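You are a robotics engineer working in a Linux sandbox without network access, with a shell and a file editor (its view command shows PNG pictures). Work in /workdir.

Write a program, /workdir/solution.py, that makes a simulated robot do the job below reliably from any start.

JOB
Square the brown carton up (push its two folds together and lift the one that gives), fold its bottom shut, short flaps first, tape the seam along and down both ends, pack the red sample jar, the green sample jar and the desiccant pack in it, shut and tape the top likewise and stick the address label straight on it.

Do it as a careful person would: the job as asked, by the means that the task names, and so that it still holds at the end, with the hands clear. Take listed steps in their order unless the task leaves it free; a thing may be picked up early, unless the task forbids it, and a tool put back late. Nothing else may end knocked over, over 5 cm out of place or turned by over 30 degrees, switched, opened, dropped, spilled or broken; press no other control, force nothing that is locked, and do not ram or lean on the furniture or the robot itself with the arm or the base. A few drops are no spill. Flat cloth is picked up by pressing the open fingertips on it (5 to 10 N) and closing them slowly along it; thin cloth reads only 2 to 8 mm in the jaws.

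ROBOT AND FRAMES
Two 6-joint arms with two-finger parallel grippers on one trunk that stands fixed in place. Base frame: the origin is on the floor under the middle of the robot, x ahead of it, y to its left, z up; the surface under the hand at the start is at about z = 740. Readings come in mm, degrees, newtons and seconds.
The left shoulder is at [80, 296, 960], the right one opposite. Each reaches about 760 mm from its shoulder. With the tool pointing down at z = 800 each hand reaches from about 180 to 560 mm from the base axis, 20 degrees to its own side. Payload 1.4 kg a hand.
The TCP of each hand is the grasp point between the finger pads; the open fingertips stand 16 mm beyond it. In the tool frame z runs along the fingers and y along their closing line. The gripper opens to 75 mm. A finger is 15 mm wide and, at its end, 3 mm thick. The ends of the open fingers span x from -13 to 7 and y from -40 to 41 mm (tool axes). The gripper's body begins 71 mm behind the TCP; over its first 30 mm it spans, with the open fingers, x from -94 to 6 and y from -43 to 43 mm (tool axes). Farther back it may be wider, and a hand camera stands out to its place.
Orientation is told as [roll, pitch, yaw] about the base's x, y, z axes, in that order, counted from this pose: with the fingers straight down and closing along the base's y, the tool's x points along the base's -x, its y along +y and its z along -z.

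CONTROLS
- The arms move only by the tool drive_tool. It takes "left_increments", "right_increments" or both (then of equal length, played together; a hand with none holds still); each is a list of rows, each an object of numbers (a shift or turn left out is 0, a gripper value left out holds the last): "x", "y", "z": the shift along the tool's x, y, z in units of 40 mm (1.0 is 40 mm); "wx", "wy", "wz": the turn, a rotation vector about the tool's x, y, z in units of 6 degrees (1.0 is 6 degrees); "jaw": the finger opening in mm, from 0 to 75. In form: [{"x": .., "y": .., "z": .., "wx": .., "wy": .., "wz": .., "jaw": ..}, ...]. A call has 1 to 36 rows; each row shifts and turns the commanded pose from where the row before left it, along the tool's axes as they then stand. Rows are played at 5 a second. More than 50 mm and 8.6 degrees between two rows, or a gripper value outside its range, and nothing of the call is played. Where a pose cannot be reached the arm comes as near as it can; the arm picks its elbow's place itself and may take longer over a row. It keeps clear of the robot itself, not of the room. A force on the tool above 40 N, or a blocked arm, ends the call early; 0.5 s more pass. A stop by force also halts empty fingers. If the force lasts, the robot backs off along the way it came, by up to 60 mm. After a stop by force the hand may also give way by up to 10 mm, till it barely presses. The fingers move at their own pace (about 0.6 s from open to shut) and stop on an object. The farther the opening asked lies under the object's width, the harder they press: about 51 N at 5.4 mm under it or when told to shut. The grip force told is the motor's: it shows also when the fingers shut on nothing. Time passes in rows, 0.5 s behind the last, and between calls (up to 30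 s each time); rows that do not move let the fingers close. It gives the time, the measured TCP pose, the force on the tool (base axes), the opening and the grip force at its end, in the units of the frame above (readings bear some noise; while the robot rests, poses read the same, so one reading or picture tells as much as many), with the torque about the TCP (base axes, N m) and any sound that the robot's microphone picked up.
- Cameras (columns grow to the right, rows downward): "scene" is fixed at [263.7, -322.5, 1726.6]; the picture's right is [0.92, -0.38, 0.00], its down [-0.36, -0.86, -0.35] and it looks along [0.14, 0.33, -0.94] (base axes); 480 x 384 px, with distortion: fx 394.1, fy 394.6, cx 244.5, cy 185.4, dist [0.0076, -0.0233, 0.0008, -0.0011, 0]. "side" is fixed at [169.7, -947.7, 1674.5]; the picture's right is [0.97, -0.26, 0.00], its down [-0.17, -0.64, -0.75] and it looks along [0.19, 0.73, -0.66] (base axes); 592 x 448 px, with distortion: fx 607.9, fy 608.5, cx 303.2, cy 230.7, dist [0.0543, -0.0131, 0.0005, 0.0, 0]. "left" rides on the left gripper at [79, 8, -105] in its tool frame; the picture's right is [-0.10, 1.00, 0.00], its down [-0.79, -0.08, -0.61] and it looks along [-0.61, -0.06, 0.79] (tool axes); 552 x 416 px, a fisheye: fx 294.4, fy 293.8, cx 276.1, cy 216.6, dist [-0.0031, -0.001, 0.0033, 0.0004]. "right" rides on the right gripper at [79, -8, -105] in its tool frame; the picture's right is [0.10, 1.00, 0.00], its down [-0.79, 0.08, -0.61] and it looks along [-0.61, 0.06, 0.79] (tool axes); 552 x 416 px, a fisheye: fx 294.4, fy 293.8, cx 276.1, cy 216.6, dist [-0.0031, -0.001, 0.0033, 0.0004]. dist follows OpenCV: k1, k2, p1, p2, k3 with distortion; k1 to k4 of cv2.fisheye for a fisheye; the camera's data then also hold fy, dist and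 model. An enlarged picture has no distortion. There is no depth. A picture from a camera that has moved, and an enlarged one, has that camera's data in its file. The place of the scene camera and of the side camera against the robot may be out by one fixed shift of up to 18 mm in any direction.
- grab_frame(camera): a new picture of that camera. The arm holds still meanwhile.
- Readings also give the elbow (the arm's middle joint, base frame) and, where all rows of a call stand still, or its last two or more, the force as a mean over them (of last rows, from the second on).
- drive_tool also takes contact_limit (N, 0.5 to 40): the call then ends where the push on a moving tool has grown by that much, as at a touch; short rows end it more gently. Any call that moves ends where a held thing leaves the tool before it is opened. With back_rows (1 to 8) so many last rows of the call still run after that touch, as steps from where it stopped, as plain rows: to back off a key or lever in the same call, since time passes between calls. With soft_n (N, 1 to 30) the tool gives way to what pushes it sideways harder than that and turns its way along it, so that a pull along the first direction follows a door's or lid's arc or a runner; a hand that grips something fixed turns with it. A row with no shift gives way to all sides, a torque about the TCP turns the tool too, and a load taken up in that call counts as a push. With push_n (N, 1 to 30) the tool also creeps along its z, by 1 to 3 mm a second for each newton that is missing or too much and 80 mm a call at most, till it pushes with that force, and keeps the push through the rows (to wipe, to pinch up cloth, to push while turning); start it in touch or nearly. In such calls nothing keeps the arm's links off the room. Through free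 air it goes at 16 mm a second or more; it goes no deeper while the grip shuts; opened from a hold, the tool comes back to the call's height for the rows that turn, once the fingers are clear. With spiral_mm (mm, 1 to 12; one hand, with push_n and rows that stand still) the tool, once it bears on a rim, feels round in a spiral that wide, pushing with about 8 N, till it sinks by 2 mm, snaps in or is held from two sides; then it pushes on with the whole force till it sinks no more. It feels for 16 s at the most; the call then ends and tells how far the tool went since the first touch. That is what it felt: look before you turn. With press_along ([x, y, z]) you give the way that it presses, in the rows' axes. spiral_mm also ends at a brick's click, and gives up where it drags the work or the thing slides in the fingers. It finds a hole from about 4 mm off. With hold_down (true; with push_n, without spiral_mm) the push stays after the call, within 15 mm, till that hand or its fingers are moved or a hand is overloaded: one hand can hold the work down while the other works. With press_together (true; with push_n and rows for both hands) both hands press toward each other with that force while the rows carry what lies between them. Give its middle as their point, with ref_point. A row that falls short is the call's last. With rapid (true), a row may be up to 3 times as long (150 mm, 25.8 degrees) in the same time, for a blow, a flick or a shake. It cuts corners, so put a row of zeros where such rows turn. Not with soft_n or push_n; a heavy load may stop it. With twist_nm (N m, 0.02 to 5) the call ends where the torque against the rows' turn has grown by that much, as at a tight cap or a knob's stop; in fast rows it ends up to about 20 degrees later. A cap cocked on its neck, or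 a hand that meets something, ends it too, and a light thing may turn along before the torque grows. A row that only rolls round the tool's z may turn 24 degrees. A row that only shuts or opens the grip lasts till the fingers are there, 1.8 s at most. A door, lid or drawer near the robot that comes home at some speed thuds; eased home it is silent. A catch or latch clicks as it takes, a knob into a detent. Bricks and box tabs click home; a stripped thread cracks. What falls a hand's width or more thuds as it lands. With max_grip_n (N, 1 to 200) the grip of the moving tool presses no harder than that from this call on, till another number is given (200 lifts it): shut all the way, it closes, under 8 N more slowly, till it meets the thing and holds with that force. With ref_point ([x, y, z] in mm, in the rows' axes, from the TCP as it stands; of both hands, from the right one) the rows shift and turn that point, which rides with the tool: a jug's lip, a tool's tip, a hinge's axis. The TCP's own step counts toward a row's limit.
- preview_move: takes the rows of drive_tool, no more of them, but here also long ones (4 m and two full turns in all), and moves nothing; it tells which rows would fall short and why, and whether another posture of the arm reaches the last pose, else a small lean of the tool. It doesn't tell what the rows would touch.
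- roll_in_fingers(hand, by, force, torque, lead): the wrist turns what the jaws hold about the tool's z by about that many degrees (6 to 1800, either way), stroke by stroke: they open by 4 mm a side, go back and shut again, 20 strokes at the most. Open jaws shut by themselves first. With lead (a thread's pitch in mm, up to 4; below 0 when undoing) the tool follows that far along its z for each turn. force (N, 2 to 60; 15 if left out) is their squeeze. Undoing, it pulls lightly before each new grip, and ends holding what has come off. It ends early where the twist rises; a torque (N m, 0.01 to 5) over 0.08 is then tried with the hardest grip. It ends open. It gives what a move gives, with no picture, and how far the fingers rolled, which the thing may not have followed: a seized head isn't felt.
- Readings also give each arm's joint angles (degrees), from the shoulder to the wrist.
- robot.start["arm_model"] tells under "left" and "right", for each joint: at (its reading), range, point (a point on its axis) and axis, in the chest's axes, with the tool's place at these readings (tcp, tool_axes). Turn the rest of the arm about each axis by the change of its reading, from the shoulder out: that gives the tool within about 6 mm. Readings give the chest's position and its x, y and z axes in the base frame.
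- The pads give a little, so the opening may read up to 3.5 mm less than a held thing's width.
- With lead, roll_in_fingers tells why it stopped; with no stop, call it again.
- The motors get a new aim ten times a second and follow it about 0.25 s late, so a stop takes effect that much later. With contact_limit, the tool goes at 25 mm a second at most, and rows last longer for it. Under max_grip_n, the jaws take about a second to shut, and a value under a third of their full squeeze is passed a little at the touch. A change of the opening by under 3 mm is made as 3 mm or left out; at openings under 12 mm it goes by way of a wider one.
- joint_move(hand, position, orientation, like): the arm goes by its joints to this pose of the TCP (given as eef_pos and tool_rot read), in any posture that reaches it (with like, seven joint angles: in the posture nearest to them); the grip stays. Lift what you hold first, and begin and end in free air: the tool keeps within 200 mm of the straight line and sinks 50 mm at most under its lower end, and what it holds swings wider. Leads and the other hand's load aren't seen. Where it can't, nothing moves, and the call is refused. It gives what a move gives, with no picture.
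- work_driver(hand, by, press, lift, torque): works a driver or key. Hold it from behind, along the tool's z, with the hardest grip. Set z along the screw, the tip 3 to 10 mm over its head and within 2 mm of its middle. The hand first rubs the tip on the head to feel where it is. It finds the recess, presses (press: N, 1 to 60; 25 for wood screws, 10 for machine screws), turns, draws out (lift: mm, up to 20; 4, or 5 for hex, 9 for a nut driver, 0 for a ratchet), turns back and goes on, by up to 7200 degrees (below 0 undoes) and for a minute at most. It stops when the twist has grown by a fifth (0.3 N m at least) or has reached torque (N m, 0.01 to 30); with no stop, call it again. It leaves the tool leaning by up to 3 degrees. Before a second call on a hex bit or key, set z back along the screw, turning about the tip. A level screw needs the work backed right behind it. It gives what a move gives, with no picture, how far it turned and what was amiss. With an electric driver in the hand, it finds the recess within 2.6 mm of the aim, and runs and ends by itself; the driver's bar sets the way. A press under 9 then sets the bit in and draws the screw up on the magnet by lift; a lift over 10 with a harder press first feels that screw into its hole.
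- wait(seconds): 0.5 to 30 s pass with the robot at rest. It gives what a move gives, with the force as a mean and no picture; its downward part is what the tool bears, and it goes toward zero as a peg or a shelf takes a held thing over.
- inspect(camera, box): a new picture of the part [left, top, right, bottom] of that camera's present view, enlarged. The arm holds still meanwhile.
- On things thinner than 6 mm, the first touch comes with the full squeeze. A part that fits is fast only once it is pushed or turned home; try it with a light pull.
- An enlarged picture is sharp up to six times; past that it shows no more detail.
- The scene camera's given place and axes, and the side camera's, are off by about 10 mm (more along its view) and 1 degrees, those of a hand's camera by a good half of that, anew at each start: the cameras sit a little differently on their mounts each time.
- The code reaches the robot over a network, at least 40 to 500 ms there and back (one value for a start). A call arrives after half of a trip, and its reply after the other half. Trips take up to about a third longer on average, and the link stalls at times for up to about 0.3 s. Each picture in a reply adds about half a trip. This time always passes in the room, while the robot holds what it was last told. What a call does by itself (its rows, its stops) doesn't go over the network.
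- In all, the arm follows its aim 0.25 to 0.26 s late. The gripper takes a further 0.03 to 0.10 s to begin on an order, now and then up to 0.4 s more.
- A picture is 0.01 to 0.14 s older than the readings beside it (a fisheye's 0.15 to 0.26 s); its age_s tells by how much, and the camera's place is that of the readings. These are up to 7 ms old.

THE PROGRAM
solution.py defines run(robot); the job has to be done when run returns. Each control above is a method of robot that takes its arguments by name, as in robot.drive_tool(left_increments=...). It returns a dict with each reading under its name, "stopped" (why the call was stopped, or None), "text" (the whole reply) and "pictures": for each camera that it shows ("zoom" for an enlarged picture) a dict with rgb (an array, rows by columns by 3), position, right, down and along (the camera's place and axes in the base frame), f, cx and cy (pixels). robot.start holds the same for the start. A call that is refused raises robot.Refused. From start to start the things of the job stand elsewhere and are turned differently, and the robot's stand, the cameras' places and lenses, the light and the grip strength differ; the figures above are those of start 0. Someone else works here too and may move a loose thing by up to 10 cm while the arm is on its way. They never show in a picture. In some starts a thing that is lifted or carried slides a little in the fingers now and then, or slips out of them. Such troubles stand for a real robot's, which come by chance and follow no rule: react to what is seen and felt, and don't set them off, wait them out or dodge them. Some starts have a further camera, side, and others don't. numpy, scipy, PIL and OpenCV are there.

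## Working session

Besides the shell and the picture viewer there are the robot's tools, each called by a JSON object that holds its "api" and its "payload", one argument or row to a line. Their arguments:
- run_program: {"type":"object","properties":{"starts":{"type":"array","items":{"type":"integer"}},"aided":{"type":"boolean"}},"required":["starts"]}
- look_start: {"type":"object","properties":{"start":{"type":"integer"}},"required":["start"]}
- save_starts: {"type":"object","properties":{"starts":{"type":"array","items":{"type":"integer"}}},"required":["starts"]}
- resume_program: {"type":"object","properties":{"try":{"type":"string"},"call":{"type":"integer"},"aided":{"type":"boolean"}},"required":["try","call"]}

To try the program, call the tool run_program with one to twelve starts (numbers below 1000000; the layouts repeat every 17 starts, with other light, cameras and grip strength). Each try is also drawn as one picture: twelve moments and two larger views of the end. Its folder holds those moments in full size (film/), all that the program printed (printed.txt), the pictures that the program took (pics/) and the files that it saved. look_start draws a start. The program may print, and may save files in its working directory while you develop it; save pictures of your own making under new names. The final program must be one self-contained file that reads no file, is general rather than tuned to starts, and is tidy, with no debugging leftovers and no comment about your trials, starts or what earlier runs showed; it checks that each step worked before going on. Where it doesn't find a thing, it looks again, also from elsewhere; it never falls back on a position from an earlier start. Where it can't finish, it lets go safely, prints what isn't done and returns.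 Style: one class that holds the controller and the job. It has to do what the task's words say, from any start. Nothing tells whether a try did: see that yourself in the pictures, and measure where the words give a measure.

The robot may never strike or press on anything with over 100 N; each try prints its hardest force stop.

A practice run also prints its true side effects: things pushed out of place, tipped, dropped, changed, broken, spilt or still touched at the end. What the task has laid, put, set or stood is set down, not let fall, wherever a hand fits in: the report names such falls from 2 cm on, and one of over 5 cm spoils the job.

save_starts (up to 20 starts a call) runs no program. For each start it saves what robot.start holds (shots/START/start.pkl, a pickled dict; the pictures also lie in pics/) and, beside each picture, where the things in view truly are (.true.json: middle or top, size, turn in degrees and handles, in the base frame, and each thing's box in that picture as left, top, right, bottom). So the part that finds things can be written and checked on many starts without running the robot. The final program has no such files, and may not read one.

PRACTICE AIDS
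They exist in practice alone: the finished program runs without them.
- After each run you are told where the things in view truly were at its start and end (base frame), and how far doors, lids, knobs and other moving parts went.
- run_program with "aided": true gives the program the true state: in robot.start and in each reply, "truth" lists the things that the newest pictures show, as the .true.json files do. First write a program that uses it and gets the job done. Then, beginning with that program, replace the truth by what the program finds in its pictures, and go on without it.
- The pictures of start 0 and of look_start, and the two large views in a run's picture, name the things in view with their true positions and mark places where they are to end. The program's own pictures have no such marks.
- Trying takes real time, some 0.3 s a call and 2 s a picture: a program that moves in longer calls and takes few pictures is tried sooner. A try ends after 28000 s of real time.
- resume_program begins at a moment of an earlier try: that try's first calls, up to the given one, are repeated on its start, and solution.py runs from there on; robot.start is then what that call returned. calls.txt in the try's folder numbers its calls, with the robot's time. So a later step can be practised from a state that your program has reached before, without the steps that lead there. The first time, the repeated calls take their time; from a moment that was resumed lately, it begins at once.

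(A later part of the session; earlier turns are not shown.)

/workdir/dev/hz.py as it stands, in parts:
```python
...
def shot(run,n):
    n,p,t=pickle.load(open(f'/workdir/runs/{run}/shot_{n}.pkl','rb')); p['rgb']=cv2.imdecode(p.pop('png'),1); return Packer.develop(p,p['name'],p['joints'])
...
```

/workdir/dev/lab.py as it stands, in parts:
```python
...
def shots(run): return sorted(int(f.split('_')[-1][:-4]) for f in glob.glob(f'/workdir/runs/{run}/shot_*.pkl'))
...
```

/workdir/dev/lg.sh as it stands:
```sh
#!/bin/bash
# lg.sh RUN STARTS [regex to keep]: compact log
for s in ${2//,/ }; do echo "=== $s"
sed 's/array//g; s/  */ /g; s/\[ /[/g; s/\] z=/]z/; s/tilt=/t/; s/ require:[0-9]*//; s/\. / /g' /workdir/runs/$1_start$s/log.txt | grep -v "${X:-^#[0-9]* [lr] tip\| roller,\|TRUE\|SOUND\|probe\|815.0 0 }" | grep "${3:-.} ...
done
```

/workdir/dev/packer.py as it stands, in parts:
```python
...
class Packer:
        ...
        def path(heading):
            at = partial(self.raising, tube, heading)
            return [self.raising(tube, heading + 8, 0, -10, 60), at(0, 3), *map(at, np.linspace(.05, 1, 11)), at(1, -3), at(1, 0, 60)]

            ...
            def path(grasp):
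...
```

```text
truly, parts that move: brown carton left bottom flap turns from 90 (shut) to 0 (open) degrees: 0 at the start, 0 to 140.5 on the way, 89.7 at the end; brown carton front bottom flap turns from 90 (shut) to 0 (open) degrees: 0 at the start, -2 to 90.3 on the way, 90 at the end; brown carton left wall turns from 90 (shut) to 0 (open) degrees: 2 at the start, 2 to 101.8 on the way, 89.5 at the end; brown carton back bottom flap turns from 90 (shut) to 0 (open) degrees: 0 at the start, -2.2 to 90.3 on the way, 90 at the end; brown carton left top flap turns from 90 (shut) to 0 (open) degrees: 0 at the start, 0 to 128.9 on the way, 89.8 at the end; brown carton front top flap turns from 90 (shut) to 0 (open) degrees: 0 at the start, -0.4 to 90.3 on the way, 90.1 at the end; brown carton back wall turns from 90 (shut) to 0 (open) degrees: 178 at the start, 78.2 to 178 on the way, 90.5 at the end; brown carton back top flap turns from 90 (shut) to 0 (open) degrees: 0 at the start, -0.7 to 90.3 on the way, 90.1 at the end

start 75: the program ran to its end; ended at 1022 s after 411 calls; force stops 0; side effects: none; picture: runs/104_start75/film.png
truly, at the start (base frame, mm): brown carton middle [423.0, -175.0, 742.0], turned -90.0 degrees; red sample jar middle [315.0, -5.0, 760.0], turned -73.0 degrees; brown carton inside top [378.0, -175.0, 823.0], turned -90.0 degrees; green sample jar middle [386.0, 106.0, 760.0], turned -114.0 degrees; desiccant pack middle [485.0, 42.0, 752.0], turned 97.0 degrees; address label middle [577.0, 40.0, 815.0], turned -90.0 degrees; brown carton front bottom flap middle [331.0, -175.0, 742.0], turned to 0.0 degrees (shut 90.0, open 0.0); brown carton left bottom flap middle [335.0, -140.0, 748.0], turned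 to 0.0 degrees (shut 90.0, open 0.0); brown carton left wall middle [423.0, -140.0, 748.0], turned to 2.0 degrees (shut 90.0, open 0.0); brown carton back bottom flap middle [331.0, -335.0, 751.0], turned to 0.0 degrees (shut 90.0, open 0.0); brown carton back wall middle [422.0, -335.0, 751.0], turned to 178.0 degrees (shut 90.0, open 0.0); brown carton right bottom flap middle [335.0, -370.0, 745.0], turned to -0.0 degrees (shut 90.0, open 0.0); brown carton right wall middle [422.0, -370.0, 745.0], turned to 2.0 degrees (shut 90.0, open 0.0); brown carton left top flap middle [510.0, -140.0, 748.0], turned to 0.0 degrees (shut 90.0, open 0.0); brown carton front top flap middle [514.0, -175.0, 742.0], turned to 0.0 degrees (shut 90.0, open 0.0); brown carton back top flap middle [514.0, -335.0, 751.0], turned to 0.0 degrees (shut 90.0, open 0.0)
truly, at the end (base frame, mm): brown carton middle [390.0, -239.0, 871.0], turned -35.0 degrees; red sample jar middle [314.0, 175.0, 760.0], turned -73.0 degrees; brown carton inside top [437.0, -173.0, 916.0], turned -35.0 degrees; green sample jar middle [416.0, 153.0, 760.0], turned -113.0 degrees; desiccant pack middle [355.0, -7.0, 752.0], turned 89.0 degrees; address label middle [577.0, 40.0, 815.0], turned -90.0 degrees; brown carton front bottom flap middle [408.0, -214.0, 949.0], turned to 48.8 degrees (shut 90.0, open 0.0); brown carton left bottom flap middle [377.0, -131.0, 919.0], turned to 88.5 degrees (shut 90.0, open 0.0); brown carton back bottom flap middle [473.0, -131.0, 952.0], turned to 42.1 degrees (shut 90.0, open 0.0); brown carton left wall middle [344.0, -106.0, 871.0], turned to 88.2 degrees (shut 90.0, open 0.0); brown carton right bottom flap middle [502.0, -217.0, 919.0], turned to 88.3 degrees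 (shut 90.0, open 0.0); brown carton back wall middle [489.0, -109.0, 871.0], turned to 91.8 degrees (shut 90.0, open 0.0); label feeder middle [603.0, 40.0, 777.0], turned -90.0 degrees; brown carton right wall middle [535.0, -242.0, 871.0], turned to 88.2 degrees (shut 90.0, open 0.0)
truly, parts that move: brown carton front bottom flap turns from 90 (shut) to 0 (open) degrees: 0 at the start, -2.4 to 90.3 on the way, 48.8 at the end; brown carton left bottom flap turns from 90 (shut) to 0 (open) degrees: 0 at the start, 0 to 139.5 on the way, 88.5 at the end; brown carton left wall turns from 90 (shut) to 0 (open) degrees: 2 at the start, 2 to 96.6 on the way, 88.2 at the end; brown carton back bottom flap turns from 90 (shut) to 0 (open) degrees: 0 at the start, -2.1 to 90.3 on the way, 42.1 at the end; brown carton back wall turns from 90 (shut) to 0 (open) degrees: 178 at the start, 83.5 to 178 on the way, 91.8 at the end; brown carton right bottom flap turns from 90 (shut) to 0 (open) degrees: -0 at the start, -0 to 136.6 on the way, 88.3 at the end; brown carton right wall turns from 90 (shut) to 0 (open) degrees: 2 at the start, 2 to 96.5 on the way, 88.2 at the end; brown carton left top flap turns from 90 (shut) to 0 (open) degrees: 0 at the start, 0 to 0 on the way, 0 at the end

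start 76: the program ran to its end; ended at 1159 s after 523 calls; force stops 0; side effects: none; picture: runs/104_start76/film.png
truly, at the start (base frame, mm): brown carton middle [375.0, -99.0, 742.0], turned -73.0 degrees; red sample jar middle [476.0, 290.0, 760.0], turned -89.0 degrees; brown carton inside top [332.0, -112.0, 823.0], turned -73.0 degrees; green sample jar middle [345.0, 167.0, 760.0], turned 54.0 degrees; desiccant pack middle [444.0, 124.0, 752.0], turned 101.0 degrees; address label middle [598.0, 136.0, 815.0], turned -62.0 degrees; brown carton left bottom flap middle [281.0, -92.0, 748.0], turned to 0.0 degrees (shut 90.0, open 0.0); brown carton left wall middle [365.0, -66.0, 748.0], turned to 2.0 degrees (shut 90.0, open 0.0); brown carton front bottom flap middle [288.0, -126.0, 742.0], turned to 0.0 degrees (shut 90.0, open 0.0); brown carton left top flap middle [448.0, -40.0, 748.0], turned to 0.0 degrees (shut 90.0, open 0.0); brown carton front top flap middle [462.0, -72.0, 742.0], turned to 0.0 degrees (shut 90.0, open 0.0); brown carton back bottom flap middle [335.0, -279.0, 751.0], turned to 0.0 degrees (shut 90.0, open 0.0); brown carton back wall middle [422.0, -252.0, 751.0], turned to 178.0 degrees (shut 90.0, open 0.0); brown carton back top flap middle [510.0, -225.0, 751.0], turned to 0.0 degrees (shut 90.0, open 0.0); label feeder middle [621.0, 148.0, 777.0], turned -62.0 degrees
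truly, at the end (base frame, mm): brown carton middle [403.0, -242.0, 792.0], turned 147.0 degrees; red sample jar middle [514.0, -216.0, 767.0], turned -14.0 degrees; brown carton inside top [448.0, -174.0, 748.0], turned 147.0 degrees; green sample jar middle [466.0, -186.0, 766.0], turned 20.0 degrees; desiccant pack middle [395.0, -138.0, 759.0], turned -37.0 degrees; address label middle [432.0, -215.0, 845.0], turned -126.0 degrees; label feeder middle [621.0, 148.0, 777.0], turned -62.0 degrees; brown carton front top flap middle [426.0, -208.0, 843.0], turned to 90.1 degrees (shut 90.0, open 0.0); brown carton right top flap middle [384.0, -132.0, 839.0], turned to 89.8 degrees (shut 90.0, open 0.0); brown carton back top flap middle [470.0, -139.0, 843.0], turned to 90.0 degrees (shut 90.0, open 0.0)
truly, parts that move: brown carton left bottom flap turns from 90 (shut) to 0 (open) degrees: 0 at the start, 0 to 138.8 on the way, 89.7 at the end; brown carton left wall turns from 90 (shut) to 0 (open) degrees: 2 at the start, 2 to 100.5 on the way, 89.5 at the end; brown carton front bottom flap turns from 90 (shut) to 0 (open) degrees: 0 at the start, -2.9 to 90.3 on the way, 90 at the end; brown carton left top flap turns from 90 (shut) to 0 (open) degrees: 0 at the start, 0 to 128.8 on the way, 89.8 at the end; brown carton front top flap turns from 90 (shut) to 0 (open) degrees: 0 at the start, -0.1 to 90.3 on the way, 90.1 at the end; brown carton back bottom flap turns from 90 (shut) to 0 (open) degrees: 0 at the start, -2.2 to 90.3 on the way, 90 at the end; brown carton back wall turns from 90 (shut) to 0 (open) degrees: 178 at the start, 79.5 to 178 on the way, 90.5 at the end; brown carton back top flap turns from 90 (shut) to 0 (open) degrees: 0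 at the start, 0 to 90.3 on the way, 90 at the end

start 78: the program ran to its end; ended at 1367 s after 580 calls; force stops 0; side effects: none; picture: runs/104_start78/film.png
truly, at the start (base frame, mm): brown carton middle [344.0, -38.0, 742.0], turned -88.0 degrees; red sample jar middle [287.0, 152.0, 760.0], turned -107.0 degrees; brown carton inside top [299.0, -39.0, 823.0], turned -88.0 degrees; green sample jar middle [457.0, 312.0, 760.0], turned -74.0 degrees; desiccant pack middle [322.0, 253.0, 752.0], turned -69.0 degrees; address label middle [459.0, 185.0, 815.0], turned -97.0 degrees; brown carton left bottom flap middle [255.0, -5.0, 748.0], turned to 0.0 degrees (shut 90.0, open 0.0); brown carton front bottom flap middle [252.0, -41.0, 742.0], turned to 0.0 degrees (shut 90.0, open 0.0); brown carton left wall middle [343.0, -3.0, 748.0], turned to 2.0 degrees (shut 90.0, open 0.0); brown carton left top flap middle [430.0, -1.0, 748.0], turned to 0.0 degrees (shut 90.0, open 0.0); brown carton back bottom flap middle [257.0, -200.0, 751.0], turned to 0.0 degrees (shut 90.0, open 0.0); brown carton front top flap middle [435.0, -36.0, 742.0], turned to 0.0 degrees (shut 90.0, open 0.0); brown carton back wall middle [348.0, -198.0, 751.0], turned to 178.0 degrees (shut 90.0, open 0.0); label feeder middle [484.0, 182.0, 777.0], turned -97.0 degrees; brown carton back top flap middle [439.0, -195.0, 751.0], turned to 0.0 degrees (shut 90.0, open 0.0)
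truly, at the end (base frame, mm): brown carton middle [420.0, -204.0, 792.0], turned 147.0 degrees; red sample jar middle [529.0, -173.0, 767.0], turned 158.0 degrees; brown carton inside top [464.0, -136.0, 748.0], turned 147.0 degrees; green sample jar middle [483.0, -139.0, 765.0], turned -147.0 degrees; desiccant pack middle [411.0, -102.0, 759.0], turned -36.0 degrees; address label middle [444.0, -164.0, 845.0], turned -124.0 degrees; label feeder middle [484.0, 182.0, 777.0], turned -97.0 degrees; brown carton front top flap middle [442.0, -170.0, 843.0], turned to 90.1 degrees (shut 90.0, open 0.0); brown carton right top flap middle [400.0, -94.0, 839.0], turned to 89.8 degrees (shut 90.0, open 0.0)
truly, parts that move: brown carton left bottom flap turns from 90 (shut) to 0 (open) degrees: 0 at the start, 0 to 139.4 on the way, 89.7 at the end; brown carton front bottom flap turns from 90 (shut) to 0 (open) degrees: 0 at the start, -2.7 to 90.3 on the way, 90 at the end; brown carton left wall turns from 90 (shut) to 0 (open) degrees: 2 at the start, 2 to 97.1 on the way, 89.7 at the end; brown carton left top flap turns from 90 (shut) to 0 (open) degrees: 0 at the start, 0 to 128.8 on the way, 89.8 at the end; brown carton back bottom flap turns from 90 (shut) to 0 (open) degrees: 0 at the start, -2.2 to 90.3 on the way, 90 at the end; brown carton front top flap turns from 90 (shut) to 0 (open) degrees: 0 at the start, -1.7 to 90.3 on the way, 90.1 at the end; brown carton back wall turns from 90 (shut) to 0 (open) degrees: 178 at the start, 82.9 to 178 on the way, 90.3 at the end; brown carton back top flap turns from 90 (shut) to 0 (open) degrees: 0 at the start, -0.8 to 90.3 on the way, 90.1 at the end

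start 79: the program ran to its end; ended at 1280 s after 562 calls; force stops 0; side effects: none; picture: runs/104_start79/film.png
truly, at the start (base frame, mm): red sample jar middle [366.0, 53.0, 760.0], turned -166.0 degrees; brown carton inside top [467.0, -120.0, 823.0], turned -90.0 degrees; green sample jar middle [372.0, 137.0, 760.0], turned -15.0 degrees; desiccant pack middle [530.0, 259.0, 752.0], turned 138.0 degrees; address label middle [627.0, 140.0, 815.0], turned -90.0 degrees; brown carton front bottom flap middle [421.0, -120.0, 742.0], turned to 0.0 degrees (shut 90.0, open 0.0); brown carton left bottom flap middle [425.0, -85.0, 748.0], turned to 0.0 degrees (shut 90.0, open 0.0); brown carton back bottom flap middle [421.0, -280.0, 751.0], turned to 0.0 degrees (shut 90.0, open 0.0); brown carton right bottom flap middle [424.0, -315.0, 745.0], turned to -0.0 degrees (shut 90.0, open 0.0); brown carton left wall middle [512.0, -85.0, 748.0], turned to 2.0 degrees (shut 90.0, open 0.0); brown carton back wall middle [512.0, -280.0, 751.0], turned to 178.0 degrees (shut 90.0, open 0.0); brown carton right wall middle [512.0, -315.0, 745.0], turned to 2.0 degrees (shut 90.0, open 0.0); brown carton left top flap middle [599.0, -85.0, 748.0], turned to 0.0 degrees (shut 90.0, open 0.0); brown carton front top flap middle [603.0, -120.0, 742.0], turned to 0.0 degrees (shut 90.0, open 0.0); label feeder middle [653.0, 140.0, 777.0], turned -90.0 degrees; brown carton back top flap middle [603.0, -280.0, 751.0], turned to 0.0 degrees (shut 90.0, open 0.0)
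truly, at the end (base frame, mm): brown carton middle [412.0, -202.0, 792.0], turned 144.0 degrees; red sample jar middle [521.0, -176.0, 767.0], turned -101.0 degrees; brown carton inside top [460.0, -135.0, 748.0], turned 144.0 degrees; green sample jar middle [478.0, -144.0, 766.0], turned -47.0 degrees; desiccant pack middle [410.0, -99.0, 759.0], turned -38.0 degrees; address label middle [438.0, -167.0, 845.0], turned -126.0 degrees; brown carton front top flap middle [436.0, -169.0, 843.0], turned to 90.2 degrees (shut 90.0, open 0.0); label feeder middle [653.0, 140.0, 777.0], turned -90.0 degrees; brown carton right top flap middle [398.0, -90.0, 839.0], turned to 89.9 degrees (shut 90.0, open 0.0); brown carton right wall middle [364.0, -66.0, 792.0], turned to 89.4 degrees (shut 90.0, open 0.0); brown carton back top flap middle [483.0, -101.0, 843.0], turned to 90.0 degrees (shut 90.0, open 0.0)
truly, parts that move: brown carton front bottom flap turns from 90 (shut) to 0 (open) degrees: 0 at the start, -2.4 to 90.3 on the way, 90 at the end; brown carton left bottom flap turns from 90 (shut) to 0 (open) degrees: 0 at the start, 0 to 138.8 on the way, 89.7 at the end; brown carton back bottom flap turns from 90 (shut) to 0 (open) degrees: 0 at the start, -1.5 to 90.3 on the way, 90 at the end; brown carton right bottom flap turns from 90 (shut) to 0 (open) degrees: -0 at the start, -0 to 137.9 on the way, 89.7 at the end; brown carton left wall turns from 90 (shut) to 0 (open) degrees: 2 at the start, 2 to 102.8 on the way, 89.4 at the end; brown carton back wall turns from 90 (shut) to 0 (open) degrees: 178 at the start, 77.2 to 178 on the way, 90.6 at the end; brown carton right wall turns from 90 (shut) to 0 (open) degrees: 2 at the start, 2 to 102.8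 on the way, 89.4 at the end; brown carton left top flap turns from 90 (shut) to 0 (open) degrees: 0 at the start, 0 to 128.9 on the way, 89.9 at the end

start 80: the program ran to its end; ended at 2502 s after 998 calls; force stops 0; side effects: none; picture: runs/104_start80/film.png
truly, at the start (base frame, mm): brown carton middle [463.0, -155.0, 742.0], turned -7.0 degrees; red sample jar middle [401.0, 271.0, 760.0], turned -14.0 degrees; brown carton inside top [458.0, -200.0, 823.0], turned -7.0 degrees; green sample jar middle [405.0, 54.0, 760.0], turned 136.0 degrees; desiccant pack middle [381.0, 156.0, 752.0], turned -98.0 degrees; address label middle [569.0, 68.0, 815.0], turned -109.0 degrees; brown carton left wall middle [428.0, -151.0, 748.0], turned to 2.0 degrees (shut 90.0, open 0.0); brown carton left bottom flap middle [418.0, -238.0, 748.0], turned to 0.0 degrees (shut 90.0, open 0.0); brown carton left top flap middle [439.0, -64.0, 748.0], turned to 0.0 degrees (shut 90.0, open 0.0); label feeder middle [593.0, 59.0, 777.0], turned -109.0 degrees; brown carton front bottom flap middle [453.0, -246.0, 742.0], turned to 0.0 degrees (shut 90.0, open 0.0); brown carton front top flap middle [474.0, -65.0, 742.0], turned to 0.0 degrees (shut 90.0, open 0.0); brown carton back wall middle [622.0, -174.0, 751.0], turned to 178.0 degrees (shut 90.0, open 0.0); brown carton back top flap middle [633.0, -83.0, 751.0], turned to 0.0 degrees (shut 90.0, open 0.0); brown carton back bottom flap middle [611.0, -265.0, 751.0], turned to 0.0 degrees (shut 90.0, open 0.0)
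truly, at the end (base frame, mm): brown carton middle [426.0, -208.0, 871.0], turned -30.0 degrees; red sample jar middle [401.0, 271.0, 760.0], turned -14.0 degrees; brown carton inside top [467.0, -137.0, 916.0], turned -30.0 degrees; green sample jar middle [336.0, 182.0, 760.0], turned 170.0 degrees; desiccant pack middle [457.0, 176.0, 752.0], turned -122.0 degrees; address label middle [569.0, 68.0, 815.0], turned -109.0 degrees; brown carton front bottom flap middle [446.0, -172.0, 922.0], turned to 90.2 degrees (shut 90.0, open 0.0); brown carton left bottom flap middle [402.0, -102.0, 918.0], turned to 90.0 degrees (shut 90.0, open 0.0); brown carton left wall middle [368.0, -80.0, 871.0], turned to 87.7 degrees (shut 90.0, open 0.0); brown carton back bottom flap middle [492.0, -104.0, 922.0], turned to 90.3 degrees (shut 90.0, open 0.0); brown carton right bottom flap middle [536.0, -175.0, 918.0], turned to 90.0 degrees (shut 90.0, open 0.0); label feeder middle [593.0, 59.0, 777.0], turned -109.0 degrees; brown carton back wall middle [512.0, -69.0, 871.0], turned to 92.3 degrees (shut 90.0, open 0.0)
truly, parts that move: brown carton left wall turns from 90 (shut) to 0 (open) degrees: 2 at the start, 2 to 93.2 on the way, 87.7 at the end; brown carton left bottom flap turns from 90 (shut) to 0 (open) degrees: 0 at the start, 0 to 138.8 on the way, 90 at the end; brown carton left top flap turns from 90 (shut) to 0 (open) degrees: 0 at the start, 0 to 0.4 on the way, 0.1 at the end; brown carton front bottom flap turns from 90 (shut) to 0 (open) degrees: 0 at the start, -4.3 to 90.3 on the way, 90.2 at the end; brown carton front top flap turns from 90 (shut) to 0 (open) degrees: 0 at the start, -1.1 to 2.3 on the way, 0.2 at the end; brown carton back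 wall turns from 90 (shut) to 0 (open) degrees: 178 at the start, 86.8 to 178 on the way, 92.3 at the end; brown carton back top flap turns from 90 (shut) to 0 (open) degrees: 0 at the start, -1.3 to 4.1 on the way, 0.2 at the end; brown carton back bottom flap turns from 90 (shut) to 0 (open) degrees: 0 at the start, -2.1 to 90.3 on the way, 90.3 at the end

start 81: the program ran to its end; ended at 1339 s after 609 calls; force stops 0; side effects: none; picture: runs/104_start81/film.png
truly, at the start (base frame, mm): brown carton middle [512.0, -220.0, 742.0], turned -90.0 degrees; red sample jar middle [628.0, -69.0, 760.0], turned 99.0 degrees; brown carton inside top [467.0, -220.0, 823.0], turned -90.0 degrees; green sample jar middle [409.0, 80.0, 760.0], turned -90.0 degrees; desiccant pack middle [499.0, 64.0, 752.0], turned -16.0 degrees; address label middle [627.0, 40.0, 815.0], turned -90.0 degrees; brown carton left bottom flap middle [424.0, -185.0, 748.0], turned to 0.0 degrees (shut 90.0, open 0.0); brown carton front bottom flap middle [421.0, -220.0, 742.0], turned to 0.0 degrees (shut 90.0, open 0.0); brown carton left wall middle [512.0, -185.0, 748.0], turned to 2.0 degrees (shut 90.0, open 0.0); brown carton back bottom flap middle [421.0, -380.0, 751.0], turned to 0.0 degrees (shut 90.0, open 0.0); brown carton right bottom flap middle [424.0, -415.0, 745.0], turned to -0.0 degrees (shut 90.0, open 0.0); brown carton back wall middle [512.0, -380.0, 751.0], turned to 178.0 degrees (shut 90.0, open 0.0); brown carton left top flap middle [599.0, -185.0, 748.0], turned to 0.0 degrees (shut 90.0, open 0.0); brown carton front top flap middle [603.0, -220.0, 742.0], turned to 0.0 degrees (shut 90.0, open 0.0); brown carton right wall middle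 [512.0, -415.0, 745.0], turned to 2.0 degrees (shut 90.0, open 0.0); brown carton back top flap middle [603.0, -380.0, 751.0], turned to 0.0 degrees (shut 90.0, open 0.0)
truly, at the end (base frame, mm): brown carton middle [399.0, -284.0, 792.0], turned 140.0 degrees; red sample jar middle [514.0, -271.0, 767.0], turned -14.0 degrees; brown carton inside top [451.0, -221.0, 748.0], turned 140.0 degrees; green sample jar middle [468.0, -230.0, 765.0], turned -127.0 degrees; desiccant pack middle [402.0, -182.0, 759.0], turned 140.0 degrees; address label middle [423.0, -245.0, 845.0], turned -129.0 degrees; brown carton right top flap middle [392.0, -172.0, 839.0], turned to 89.9 degrees (shut 90.0, open 0.0); brown carton front top flap middle [425.0, -252.0, 843.0], turned to 90.2 degrees (shut 90.0, open 0.0); brown carton back top flap middle [477.0, -188.0, 843.0], turned to 90.0 degrees (shut 90.0, open 0.0); brown carton right wall middle [361.0, -146.0, 792.0], turned to 89.6 degrees (shut 90.0, open 0.0); brown carton left top flap middle [509.0, -269.0, 839.0], turned to 89.9 degrees (shut 90.0, open 0.0)
truly, parts that move: brown carton left bottom flap turns from 90 (shut) to 0 (open) degrees: 0 at the start, 0 to 137.9 on the way, 89.7 at the end; brown carton front bottom flap turns from 90 (shut) to 0 (open) degrees: 0 at the start, -2.1 to 90.3 on the way, 90 at the end; brown carton left wall turns from 90 (shut) to 0 (open) degrees: 2 at the start, 2 to 100.8 on the way, 89.6 at the end; brown carton back bottom flap turns from 90 (shut) to 0 (open) degrees: 0 at the start, -2.3 to 90.3 on the way, 90 at the end; brown carton right bottom flap turns from 90 (shut) to 0 (open) degrees: -0 at the start, -0 to 138.2 on the way, 89.7 at the end; brown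 carton back wall turns from 90 (shut) to 0 (open) degrees: 178 at the start, 79.2 to 178 on the way, 90.4 at the end; brown carton left top flap turns from 90 (shut) to 0 (open) degrees: 0 at the start, 0 to 129.6 on the way, 89.9 at the end; brown carton front top flap turns from 90 (shut) to 0 (open) degrees: 0 at the start, -0.3 to 90.3 on the way, 90.2 at the end

start 83: the program ran to its end; ended at 1254 s after 519 calls; force stops 0; side effects: none; picture: runs/104_start83/film.png
truly, at the start (base frame, mm): brown carton middle [415.0, -103.0, 742.0], turned -56.0 degrees; red sample jar middle [335.0, 162.0, 760.0], turned -137.0 degrees; brown carton inside top [378.0, -128.0, 823.0], turned -56.0 degrees; green sample jar middle [440.0, 202.0, 760.0], turned -28.0 degrees; desiccant pack middle [476.0, 100.0, 752.0], turned 27.0 degrees; address label middle [538.0, 218.0, 815.0], turned -91.0 degrees; brown carton left bottom flap middle [323.0, -122.0, 748.0], turned to 0.0 degrees (shut 90.0, open 0.0); brown carton left wall middle [395.0, -74.0, 748.0], turned to 2.0 degrees (shut 90.0, open 0.0); brown carton front bottom flap middle [339.0, -154.0, 742.0], turned to 0.0 degrees (shut 90.0, open 0.0); brown carton left top flap middle [468.0, -25.0, 748.0], turned to 0.0 degrees (shut 90.0, open 0.0); brown carton front top flap middle [491.0, -53.0, 742.0], turned to 0.0 degrees (shut 90.0, open 0.0); label feeder middle [564.0, 218.0, 777.0], turned -91.0 degrees; brown carton back bottom flap middle [427.0, -287.0, 751.0], turned to 0.0 degrees (shut 90.0, open 0.0); brown carton back wall middle [503.0, -236.0, 751.0], turned to 178.0 degrees (shut 90.0, open 0.0); brown carton back top flap middle [579.0, -186.0, 751.0],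 turned to 0.0 degrees (shut 90.0, open 0.0)
truly, at the end (base frame, mm): brown carton middle [395.0, -209.0, 792.0], turned 144.0 degrees; red sample jar middle [506.0, -187.0, 767.0], turned 158.0 degrees; brown carton inside top [443.0, -142.0, 748.0], turned 144.0 degrees; desiccant pack middle [386.0, -107.0, 759.0], turned -39.0 degrees; address label middle [423.0, -171.0, 845.0], turned -126.0 degrees; label feeder middle [564.0, 218.0, 777.0], turned -91.0 degrees; brown carton front top flap middle [419.0, -176.0, 843.0], turned to 90.1 degrees (shut 90.0, open 0.0); brown carton right top flap middle [380.0, -98.0, 839.0], turned to 89.8 degrees (shut 90.0, open 0.0); brown carton back top flap middle [466.0, -108.0, 843.0], turned to 90.1 degrees (shut 90.0, open 0.0)
truly, parts that move: brown carton left bottom flap turns from 90 (shut) to 0 (open) degrees: 0 at the start, 0 to 139.2 on the way, 89.7 at the end; brown carton left wall turns from 90 (shut) to 0 (open) degrees: 2 at the start, 2 to 98.2 on the way, 89.6 at the end; brown carton front bottom flap turns from 90 (shut) to 0 (open) degrees: 0 at the start, -2.9 to 90.3 on the way, 90 at the end; brown carton left top flap turns from 90 (shut) to 0 (open) degrees: 0 at the start, 0 to 128.9 on the way, 89.8 at the end; brown carton front top flap turns from 90 (shut) to 0 (open) degrees: 0 at the start, -1.2 to 90.3 on the way, 90.1 at the end; brown carton back bottom flap turns from 90 (shut) to 0 (open) degrees: 0 at the start, -2.1 to 90.3 on the way, 90 at the end; brown carton back wall turns from 90 (shut) to 0 (open) degrees: 178 at the start, 81.8 to 178 on the way, 90.4 at the end; brown carton back top flap turns from 90 (shut) to 0 (open) degrees: 0 at the start, 0 to 90.3 on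 the way, 90.1 at the end

start 84: the program ran to its end; ended at 1181 s after 537 calls; force stops 1, the hardest at 40 N; side effects: none; picture: runs/104_start84/film.png
truly, at the start (base frame, mm): red sample jar middle [367.0, 44.0, 760.0], turned -23.0 degrees; brown carton inside top [467.0, -170.0, 823.0], turned -90.0 degrees; green sample jar middle [420.0, 181.0, 760.0], turned -123.0 degrees; desiccant pack middle [524.0, 170.0, 752.0], turned 40.0 degrees; address label middle [627.0, 90.0, 815.0], turned -90.0 degrees; brown carton left bottom flap middle [425.0, -135.0, 748.0], turned to 0.0 degrees (shut 90.0, open 0.0); brown carton front bottom flap middle [421.0, -170.0, 742.0], turned to 0.0 degrees (shut 90.0, open 0.0); brown carton left wall middle [512.0, -135.0, 748.0], turned to 2.0 degrees (shut 90.0, open 0.0); brown carton back bottom flap middle [421.0, -330.0, 751.0], turned to 0.0 degrees (shut 90.0, open 0.0); brown carton right bottom flap middle [424.0, -365.0, 745.0], turned to -0.0 degrees (shut 90.0, open 0.0); brown carton back wall middle [512.0, -330.0, 751.0], turned to 178.0 degrees (shut 90.0, open 0.0); brown carton left top flap middle [599.0, -135.0, 748.0], turned to 0.0 degrees (shut 90.0, open 0.0); brown carton front top flap middle [603.0, -170.0, 742.0], turned to 0.0 degrees (shut 90.0, open 0.0); brown carton right wall middle [512.0, -365.0, 745.0], turned to 2.0 degrees (shut 90.0, open 0.0); label feeder middle [653.0, 90.0, 777.0], turned -90.0 degrees; brown carton back top flap middle [603.0, -330.0, 751.0], turned to 0.0 degrees (shut 90.0, open 0.0)
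truly, at the end (base frame, mm): brown carton middle [401.0, -201.0, 792.0], turned 146.0 degrees; red sample jar middle [513.0, -172.0, 767.0], turned -151.0 degrees; brown carton inside top [447.0, -134.0, 748.0], turned 146.0 degrees; green sample jar middle [469.0, -139.0, 766.0], turned -154.0 degrees; desiccant pack middle [398.0, -92.0, 759.0], turned 143.0 degrees; address label middle [422.0, -165.0, 845.0], turned -124.0 degrees; brown carton front top flap middle [424.0, -168.0, 843.0], turned to 90.2 degrees (shut 90.0, open 0.0); brown carton right top flap middle [384.0, -91.0, 839.0], turned to 89.9 degrees (shut 90.0, open 0.0); brown carton back top flap middle [470.0, -99.0, 843.0], turned to 90.0 degrees (shut 90.0, open 0.0); brown carton left top flap middle [510.0, -176.0, 839.0], turned to 89.9 degrees (shut 90.0, open 0.0)
truly, parts that move: brown carton left bottom flap turns from 90 (shut) to 0 (open) degrees: 0 at the start, 0 to 138.5 on the way, 89.7 at the end; brown carton front bottom flap turns from 90 (shut) to 0 (open) degrees: 0 at the start, -2.5 to 90.3 on the way, 90 at the end; brown carton left wall turns from 90 (shut) to 0 (open) degrees: 2 at the start, 2 to 100.3 on the way, 89.8 at the end; brown carton back bottom flap turns from 90 (shut) to 0 (open) degrees: 0 at the start, -2.1 to 90.3 on the way, 90 at the end; brown carton right bottom flap turns from 90 (shut) to 0 (open) degrees: -0 at the start, -0 to 136.7 on the way, 89.7 at the end; brown carton back wall turns from 90 (shut) to 0 (open) degrees: 178 at the start, 79.7 to 178 on the way, 90.2 at the end; brown carton left top flap turns from 90 (shut) to 0 (open) degrees: 0 at the start, 0 to 128.9 on the way, 89.9 at the end; brown carton front top flap turns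 from 90 (shut) to 0 (open) degrees: 0 at the start, -2.3 to 90.3 on the way, 90.2 at the end
```

```bash
cd /workdir; W=230 bash dev/lg.sh 104 53,65,70,74,75,76,78,79,80,81,83,84 'TROUBLE\|SHORT\|CRASH\|halted\|Not done\|packed,'; W=200 bash dev/lg.sh 104 75,80 'TROUBLE\|tape \|-> \|sight' | cut -c1-400
```

```text
=== 53

#307 TROUBLE stopped in row 5 (left hand): the held thing left the tool; the commanded pose is now the measured one pack:1751 put_aside:1737 carry:1637 set_down:1641 transit:511 play:365 drive:349
The carton is packed, taped and labelled.
=== 65

The carton is packed, taped and labelled.
=== 70

#289 TROUBLE the red has been moved pack:1751 put_aside:1737 carry:1630 confirm:1606
#332 TROUBLE stopped in row 1 (left hand): the held thing left the tool; the commanded pose is now the measured one pack:1751 put_aside:1737 carry:1637 set_down:1641 transit:511 play:365 drive:349
The carton is packed, taped and labelled.
=== 74

#210 TROUBLE the carton has been moved tape:1495 approach:554 glance:848
#225 TROUBLE the carton has been moved tape:1495 approach:554 glance:848
#240 TROUBLE the carton has been moved tape:1495 approach:554 glance:848
#255 TROUBLE the carton has been moved tape:1495 approach:554 glance:848
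#363 TROUBLE the green has been moved pack:1751 put_aside:1737 carry:1630 confirm:1606
#513 TROUBLE stopped in row 8 (right hand): the held thing left the tool; the commanded pose is now the measured one tape:1502 move:391 play:365 drive:349
The carton is packed, taped and labelled.
=== 75

#228 TROUBLE the carton has been moved tape:1495 approach:554 glance:848
#246 TROUBLE the carton has been moved tape:1475 bring:1288 approach:554 glance:848
#272 SHORT left hand out of reach, approached as far as the arm can: row 2 (row 2: the arm would meet the robot's body; short by 8.0 mm and 0.0 degrees)
#272 TROUBLE a move fell short tape:1475 bring:1269 make_room:1110 put_aside:1737 carry:1637 set_down:1642 move:391 play:365 drive:349
#302 SHORT left hand out of reach, approached as far as the arm can: row 2 (row 2: the arm would meet the robot's body; short by 8.0 mm and 0.0 degrees)
#302 TROUBLE a move fell short tape:1475 bring:1269 make_room:1110 put_aside:1737 carry:1637 set_down:1642 move:391 play:365 drive:349
#321 TROUBLE the pack has been moved tape:1475 bring:1269 make_room:1110 put_aside:1737 carry:1630 confirm:1606
#347 SHORT left hand out of reach, approached as far as the arm can: row 2 (row 2: the arm would meet the robot's body; short by 8.0 mm and 0.0 degrees)
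#347 TROUBLE a move fell short tape:1475 bring:1269 make_room:1110 put_aside:1737 carry:1637 set_down:1642 move:391 play:365 drive:349
#410 TROUBLE the carton does not get to its station tape:1475 bring:1296
halted
=== 76

The carton is packed, taped and labelled.
=== 78

#283 TROUBLE stopped in row 8 (right hand): the held thing left the tool; the commanded pose is now the measured one tape:1531 lay_gun:1425 transit:511 play:365 drive:349
The carton is packed, taped and labelled.
=== 79

#291 TROUBLE the red is not in the fingers pack:1749 carry:1635
The carton is packed, taped and labelled.
=== 80

#64 TROUBLE the green has been moved open_flat:1221 make_room:1110 put_aside:1737 carry:1630 confirm:1606
Not done: taping the bottom, packing the goods, taping the top, sticking the label on, putting the tape gun back
=== 81

#477 TROUBLE the gun has been moved tape:1500 take_gun:1398 confirm:1606
The carton is packed, taped and labelled.
=== 83

The carton is packed, taped and labelled.
=== 84

#63 TROUBLE stopped in row 23 (left hand): the arm was blocked (hand on something outside); the commanded pose is now the measured one open_flat:1222 drag:1155 move:391 play:365 drive:349
#80 TROUBLE stopped in row 12 (left hand): the force on the tool passed its limit at 40 N (the readings are from after the stop); the commanded pose is open_flat:1225 open_tube:1172 move:391 play:365 drive:349
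The carton is packed, taped and labelled.
=== 75
 >calibrate >survey >open_flat >open_flat >lock_tube >stand_up >fold_short >fold_far >fold_near >press_long >tape
#228 TROUBLE the carton has been moved tape:1495 approach:554 glance:848 >tape
#246 TROUBLE the carton has been moved tape:1475 bring:1288 approach:554 glance:848 >tape
#272 TROUBLE a move fell short tape:1475 bring:1269 make_room:1110 put_aside:1737 carry:1637 set_down:1642 move:391 play:365 drive:349 >tape
#302 TROUBLE a move fell short tape:1475 bring:1269 make_room:1110 put_aside:1737 carry:1637 set_down:1642 move:391 play:365 drive:349 >tape
#321 TROUBLE the pack has been moved tape:1475 bring:1269 make_room:1110 put_aside:1737 carry:1630 confirm:1606 >tape
#347 TROUBLE a move fell short tape:1475 bring:1269 make_room:1110 put_aside:1737 carry:1637 set_down:1642 move:391 play:365 drive:349 >tape
#410 TROUBLE the carton does not get to its station tape:1475 bring:1296
=== 80
 >calibrate >survey >open_flat
#64 TROUBLE the green has been moved open_flat:1221 make_room:1110 put_aside:1737 carry:1630 confirm:1606 >open_flat >open_flat >open_flat >open_flat >lock_tube >stand_up >fold_short >fold_far >fold_near >press_long >tape
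 sight False [35.8 1.1 2.2] [0 -0 0.] was [35 0 0.] [0 -0 0.]
 sight True [35.8 0 2.2] [0 -0 0.] was [35.8 1.1 2.2] [0 -0 0.] >inspect_tape
 tape [32 32 33 35]
 tape [89 88 86 96]
 tape [11 11 15 19 26 27 29 32 38 40 43 43 49 50 53 52 55 59 62] >tape
 sight False [34.6 1.1 0 ] [0 0.3 -0 ] was [35 0 0.] [0 0.3 -0 ]
 sight True [34.6 -0.4 0 ] [-0 0.9 -0 ] was [34.6 1.1 0 ] [0 0.3 -0 ] >inspect_tape
 tape [30 29 29 31]
 tape [94 90 90 89]
 tape [13 13 17 20 25 27 31 35 38 42 44 46 50 50 53 55 57 57 58] >tape
 sight False [33.5 1.3 0 ] [0 -0.1 -0 ] was [35 0 0.] [0 -0.1 -0 ]
 sight True [33.5 0.2 0 ] [0 -0.7 -0 ] was [33.5 1.3 0 ] [0 -0.1 -0 ] >inspect_tape
 tape [28 27 29 27]
 tape [89 96 93 91]
 tape [13 13 17 23 25 30 31 35 40 41 44 48 49 51 53 54 56 57 61] >tape
 sight False [33.9 0.9 1.6] [0 -0.3 -0 ] was [35 0 0.] [0 -0.3 -0 ]
 sight True [34.2 0.4 1.6] [0 -0.6 -0 ] was [33.9 0.9 1.6] [0 -0.3 -0 ] >inspect_tape
 tape [25 22 23 23]
 tape [94 90 91 93]
 tape [14 15 20 23 26 31 34 37 40 43 44 49 52 52 54 55 57 53 60] >tape
 sight False [32 0.4 -1.2] [0 0.1 0 ] was [35 0 0.] [0 0.1 0 ]
 sight True [32.8 0 -1.2] [0 0.8 0 ] was [32 0.4 -1.2] [0 0.1 0 ] >inspect_tape
 tape [21 21 21 19] >tape
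 sight False [32.8 0.9 2.2] [0 0.2 -0 ] was [35 0 0.] [0 0.2 -0 ]
 sight True [33.5 0 2.2] [0 0.5 -0 ] was [32.8 0.9 2.2] [0 0.2 -0 ] >inspect_tape
 tape [24 20 19 17] >tape
 sight False [30.5 1.5 -0.6] [0 0.3 -0 ] was [35 0 0.] [0 0.3 -0 ]
 sight True [31.2 0 -0.6] [0 -0.3 -0 ] was [30.5 1.5 -0.6] [0 0.3 -0 ] >inspect_tape
 tape [27 27 27 27]
 tape [90 90 86 90]
 tape [17 17 21 26 29 34 35 40 44 46 46 49 49 53 54 56 58 55 62] >tape
 sight False [30.9 1.7 0 ] [-0 0.6 -0 ] was [35 0 0.] [-0 0.6 -0 ]
 sight True [31.2 0.4 0 ] [0 0.3 0 ] was [30.9 1.7 0 ] [-0 0.6 -0 ] >inspect_tape
 tape [22 22 22 22]
 tape [90 92 86 96]
 tape [17 20 25 27 29 33 39 40 43 46 47 51 53 54 57 57 57 59 62] >tape
 sight False [28.2 0.6 2.5] [0 0.1 -0 ] was [35 0 0.] [0 0.1 -0 ]
 sight True [29 0.2 2.5] [0 -0.2 -0 ] was [28.2 0.6 2.5] [0 0.1 -0 ] >inspect_tape
 tape [23 19 20 21] >tape
 sight False [27.5 1.5 1.2] [0 0.4 0 ] was [35 0 0.] [0 0.4 0 ]
 sight True [28.2 0.6 1.2] [0 0.4 0 ] was [27.5 1.5 1.2] [0 0.4 0 ] >inspect_tape
 tape [33 34 36 37]
 tape [89 89 92 96]
 tape [13 15 18 22 25 29 33 34 39 41 43 46 50 52 52 54 58 55 61] >tape
 sight False [26.4 0.8 1.2] [0 0.3 0 ] was [35 0 0.] [0 0.3 0 ]
 sight True [26.4 0.6 1.2] [0 -0 0.] was [26.4 0.8 1.2] [0 0.3 0 ] >inspect_tape
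 tape [35 34 37 37]
 tape [92 91 93 95]
 tape [12 15 20 20 26 27 34 38 39 40 45 47 49 52 52 51 54 57 60] >tape
 sight False [28.6 1.3 0.6] [0 0.4 0 ] was [35 0 0.] [0 0.4 0 ]
 sight True [29.4 0.6 0.6] [0 -0.2 -0 ] was [28.6 1.3 0.6] [0 0.4 0 ] >inspect_tape
 tape [30 30 33 31]
 tape [87 91 96 94]
 tape [16 14 19 23 26 28 34 34 42 41 46 49 50 50 53 55 53 57 60] >tape
 sight False [25.2 1.1 4.1] [0 0.3 -0 ] was [35 0 0.] [0 0.3 -0 ]
 sight True [25.6 0.2 4.1] [0 0.6 0 ] was [25.2 1.1 4.1] [0 0.3 -0 ] >inspect_tape
 tape [27 27 29 29]
 tape [94 92 88 92]
 tape [16 16 20 23 30 29 34 37 42 44 46 49 51 52 55 56 57 56 62] >tape
 sight False [23.4 0.9 4.1] [0 0.4 -0 ] was [35 0 0.] [0 0.4 -0 ]
 sight True [23.4 0.4 4.1] [0 1 0.] was [23.4 0.9 4.1] [0 0.4 -0 ] >inspect_tape
 tape [26 25 26 26]
 tape [95 87 95 92]
 tape [17 18 19 24 29 31 33 38 39 42 46 47 50 53 53 57 56 56 61] >tape
Not done: taping the bottom, packing the goods, taping the top, sticking the label on, putting the tape gun back
```

```bash
cd /workdir; grep -n "inspect_tape" runs/104_start80/log.txt | head -3; cat > /tmp/p5.py <<'X'
import sys; sys.path.insert(0,"/workdir/dev"); from lab import *
run='104_start80'; L=[int(l.split()[0][1:]) for l in open(f'/workdir/runs/{run}/log.txt') if '-> inspect_tape' in l]
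n=L[0]; S=shots(run); ns=[n-2,n-1,n,min(k for k in S if k>n)]
ims=[cv2.resize(hz.shot(run,k)['rgb'][...,::-1],(690,520)) for k in ns]
cv2.imwrite('/tmp/m.png',np.vstack([np.hstack(ims[:2]),np.hstack(ims[2:])]))
X
python3 /tmp/p5.py
```

```text
74:#315 t=684 -> inspect_tape
93:#364 t=817 -> inspect_tape
112:#413 t=950 -> inspect_tape
```

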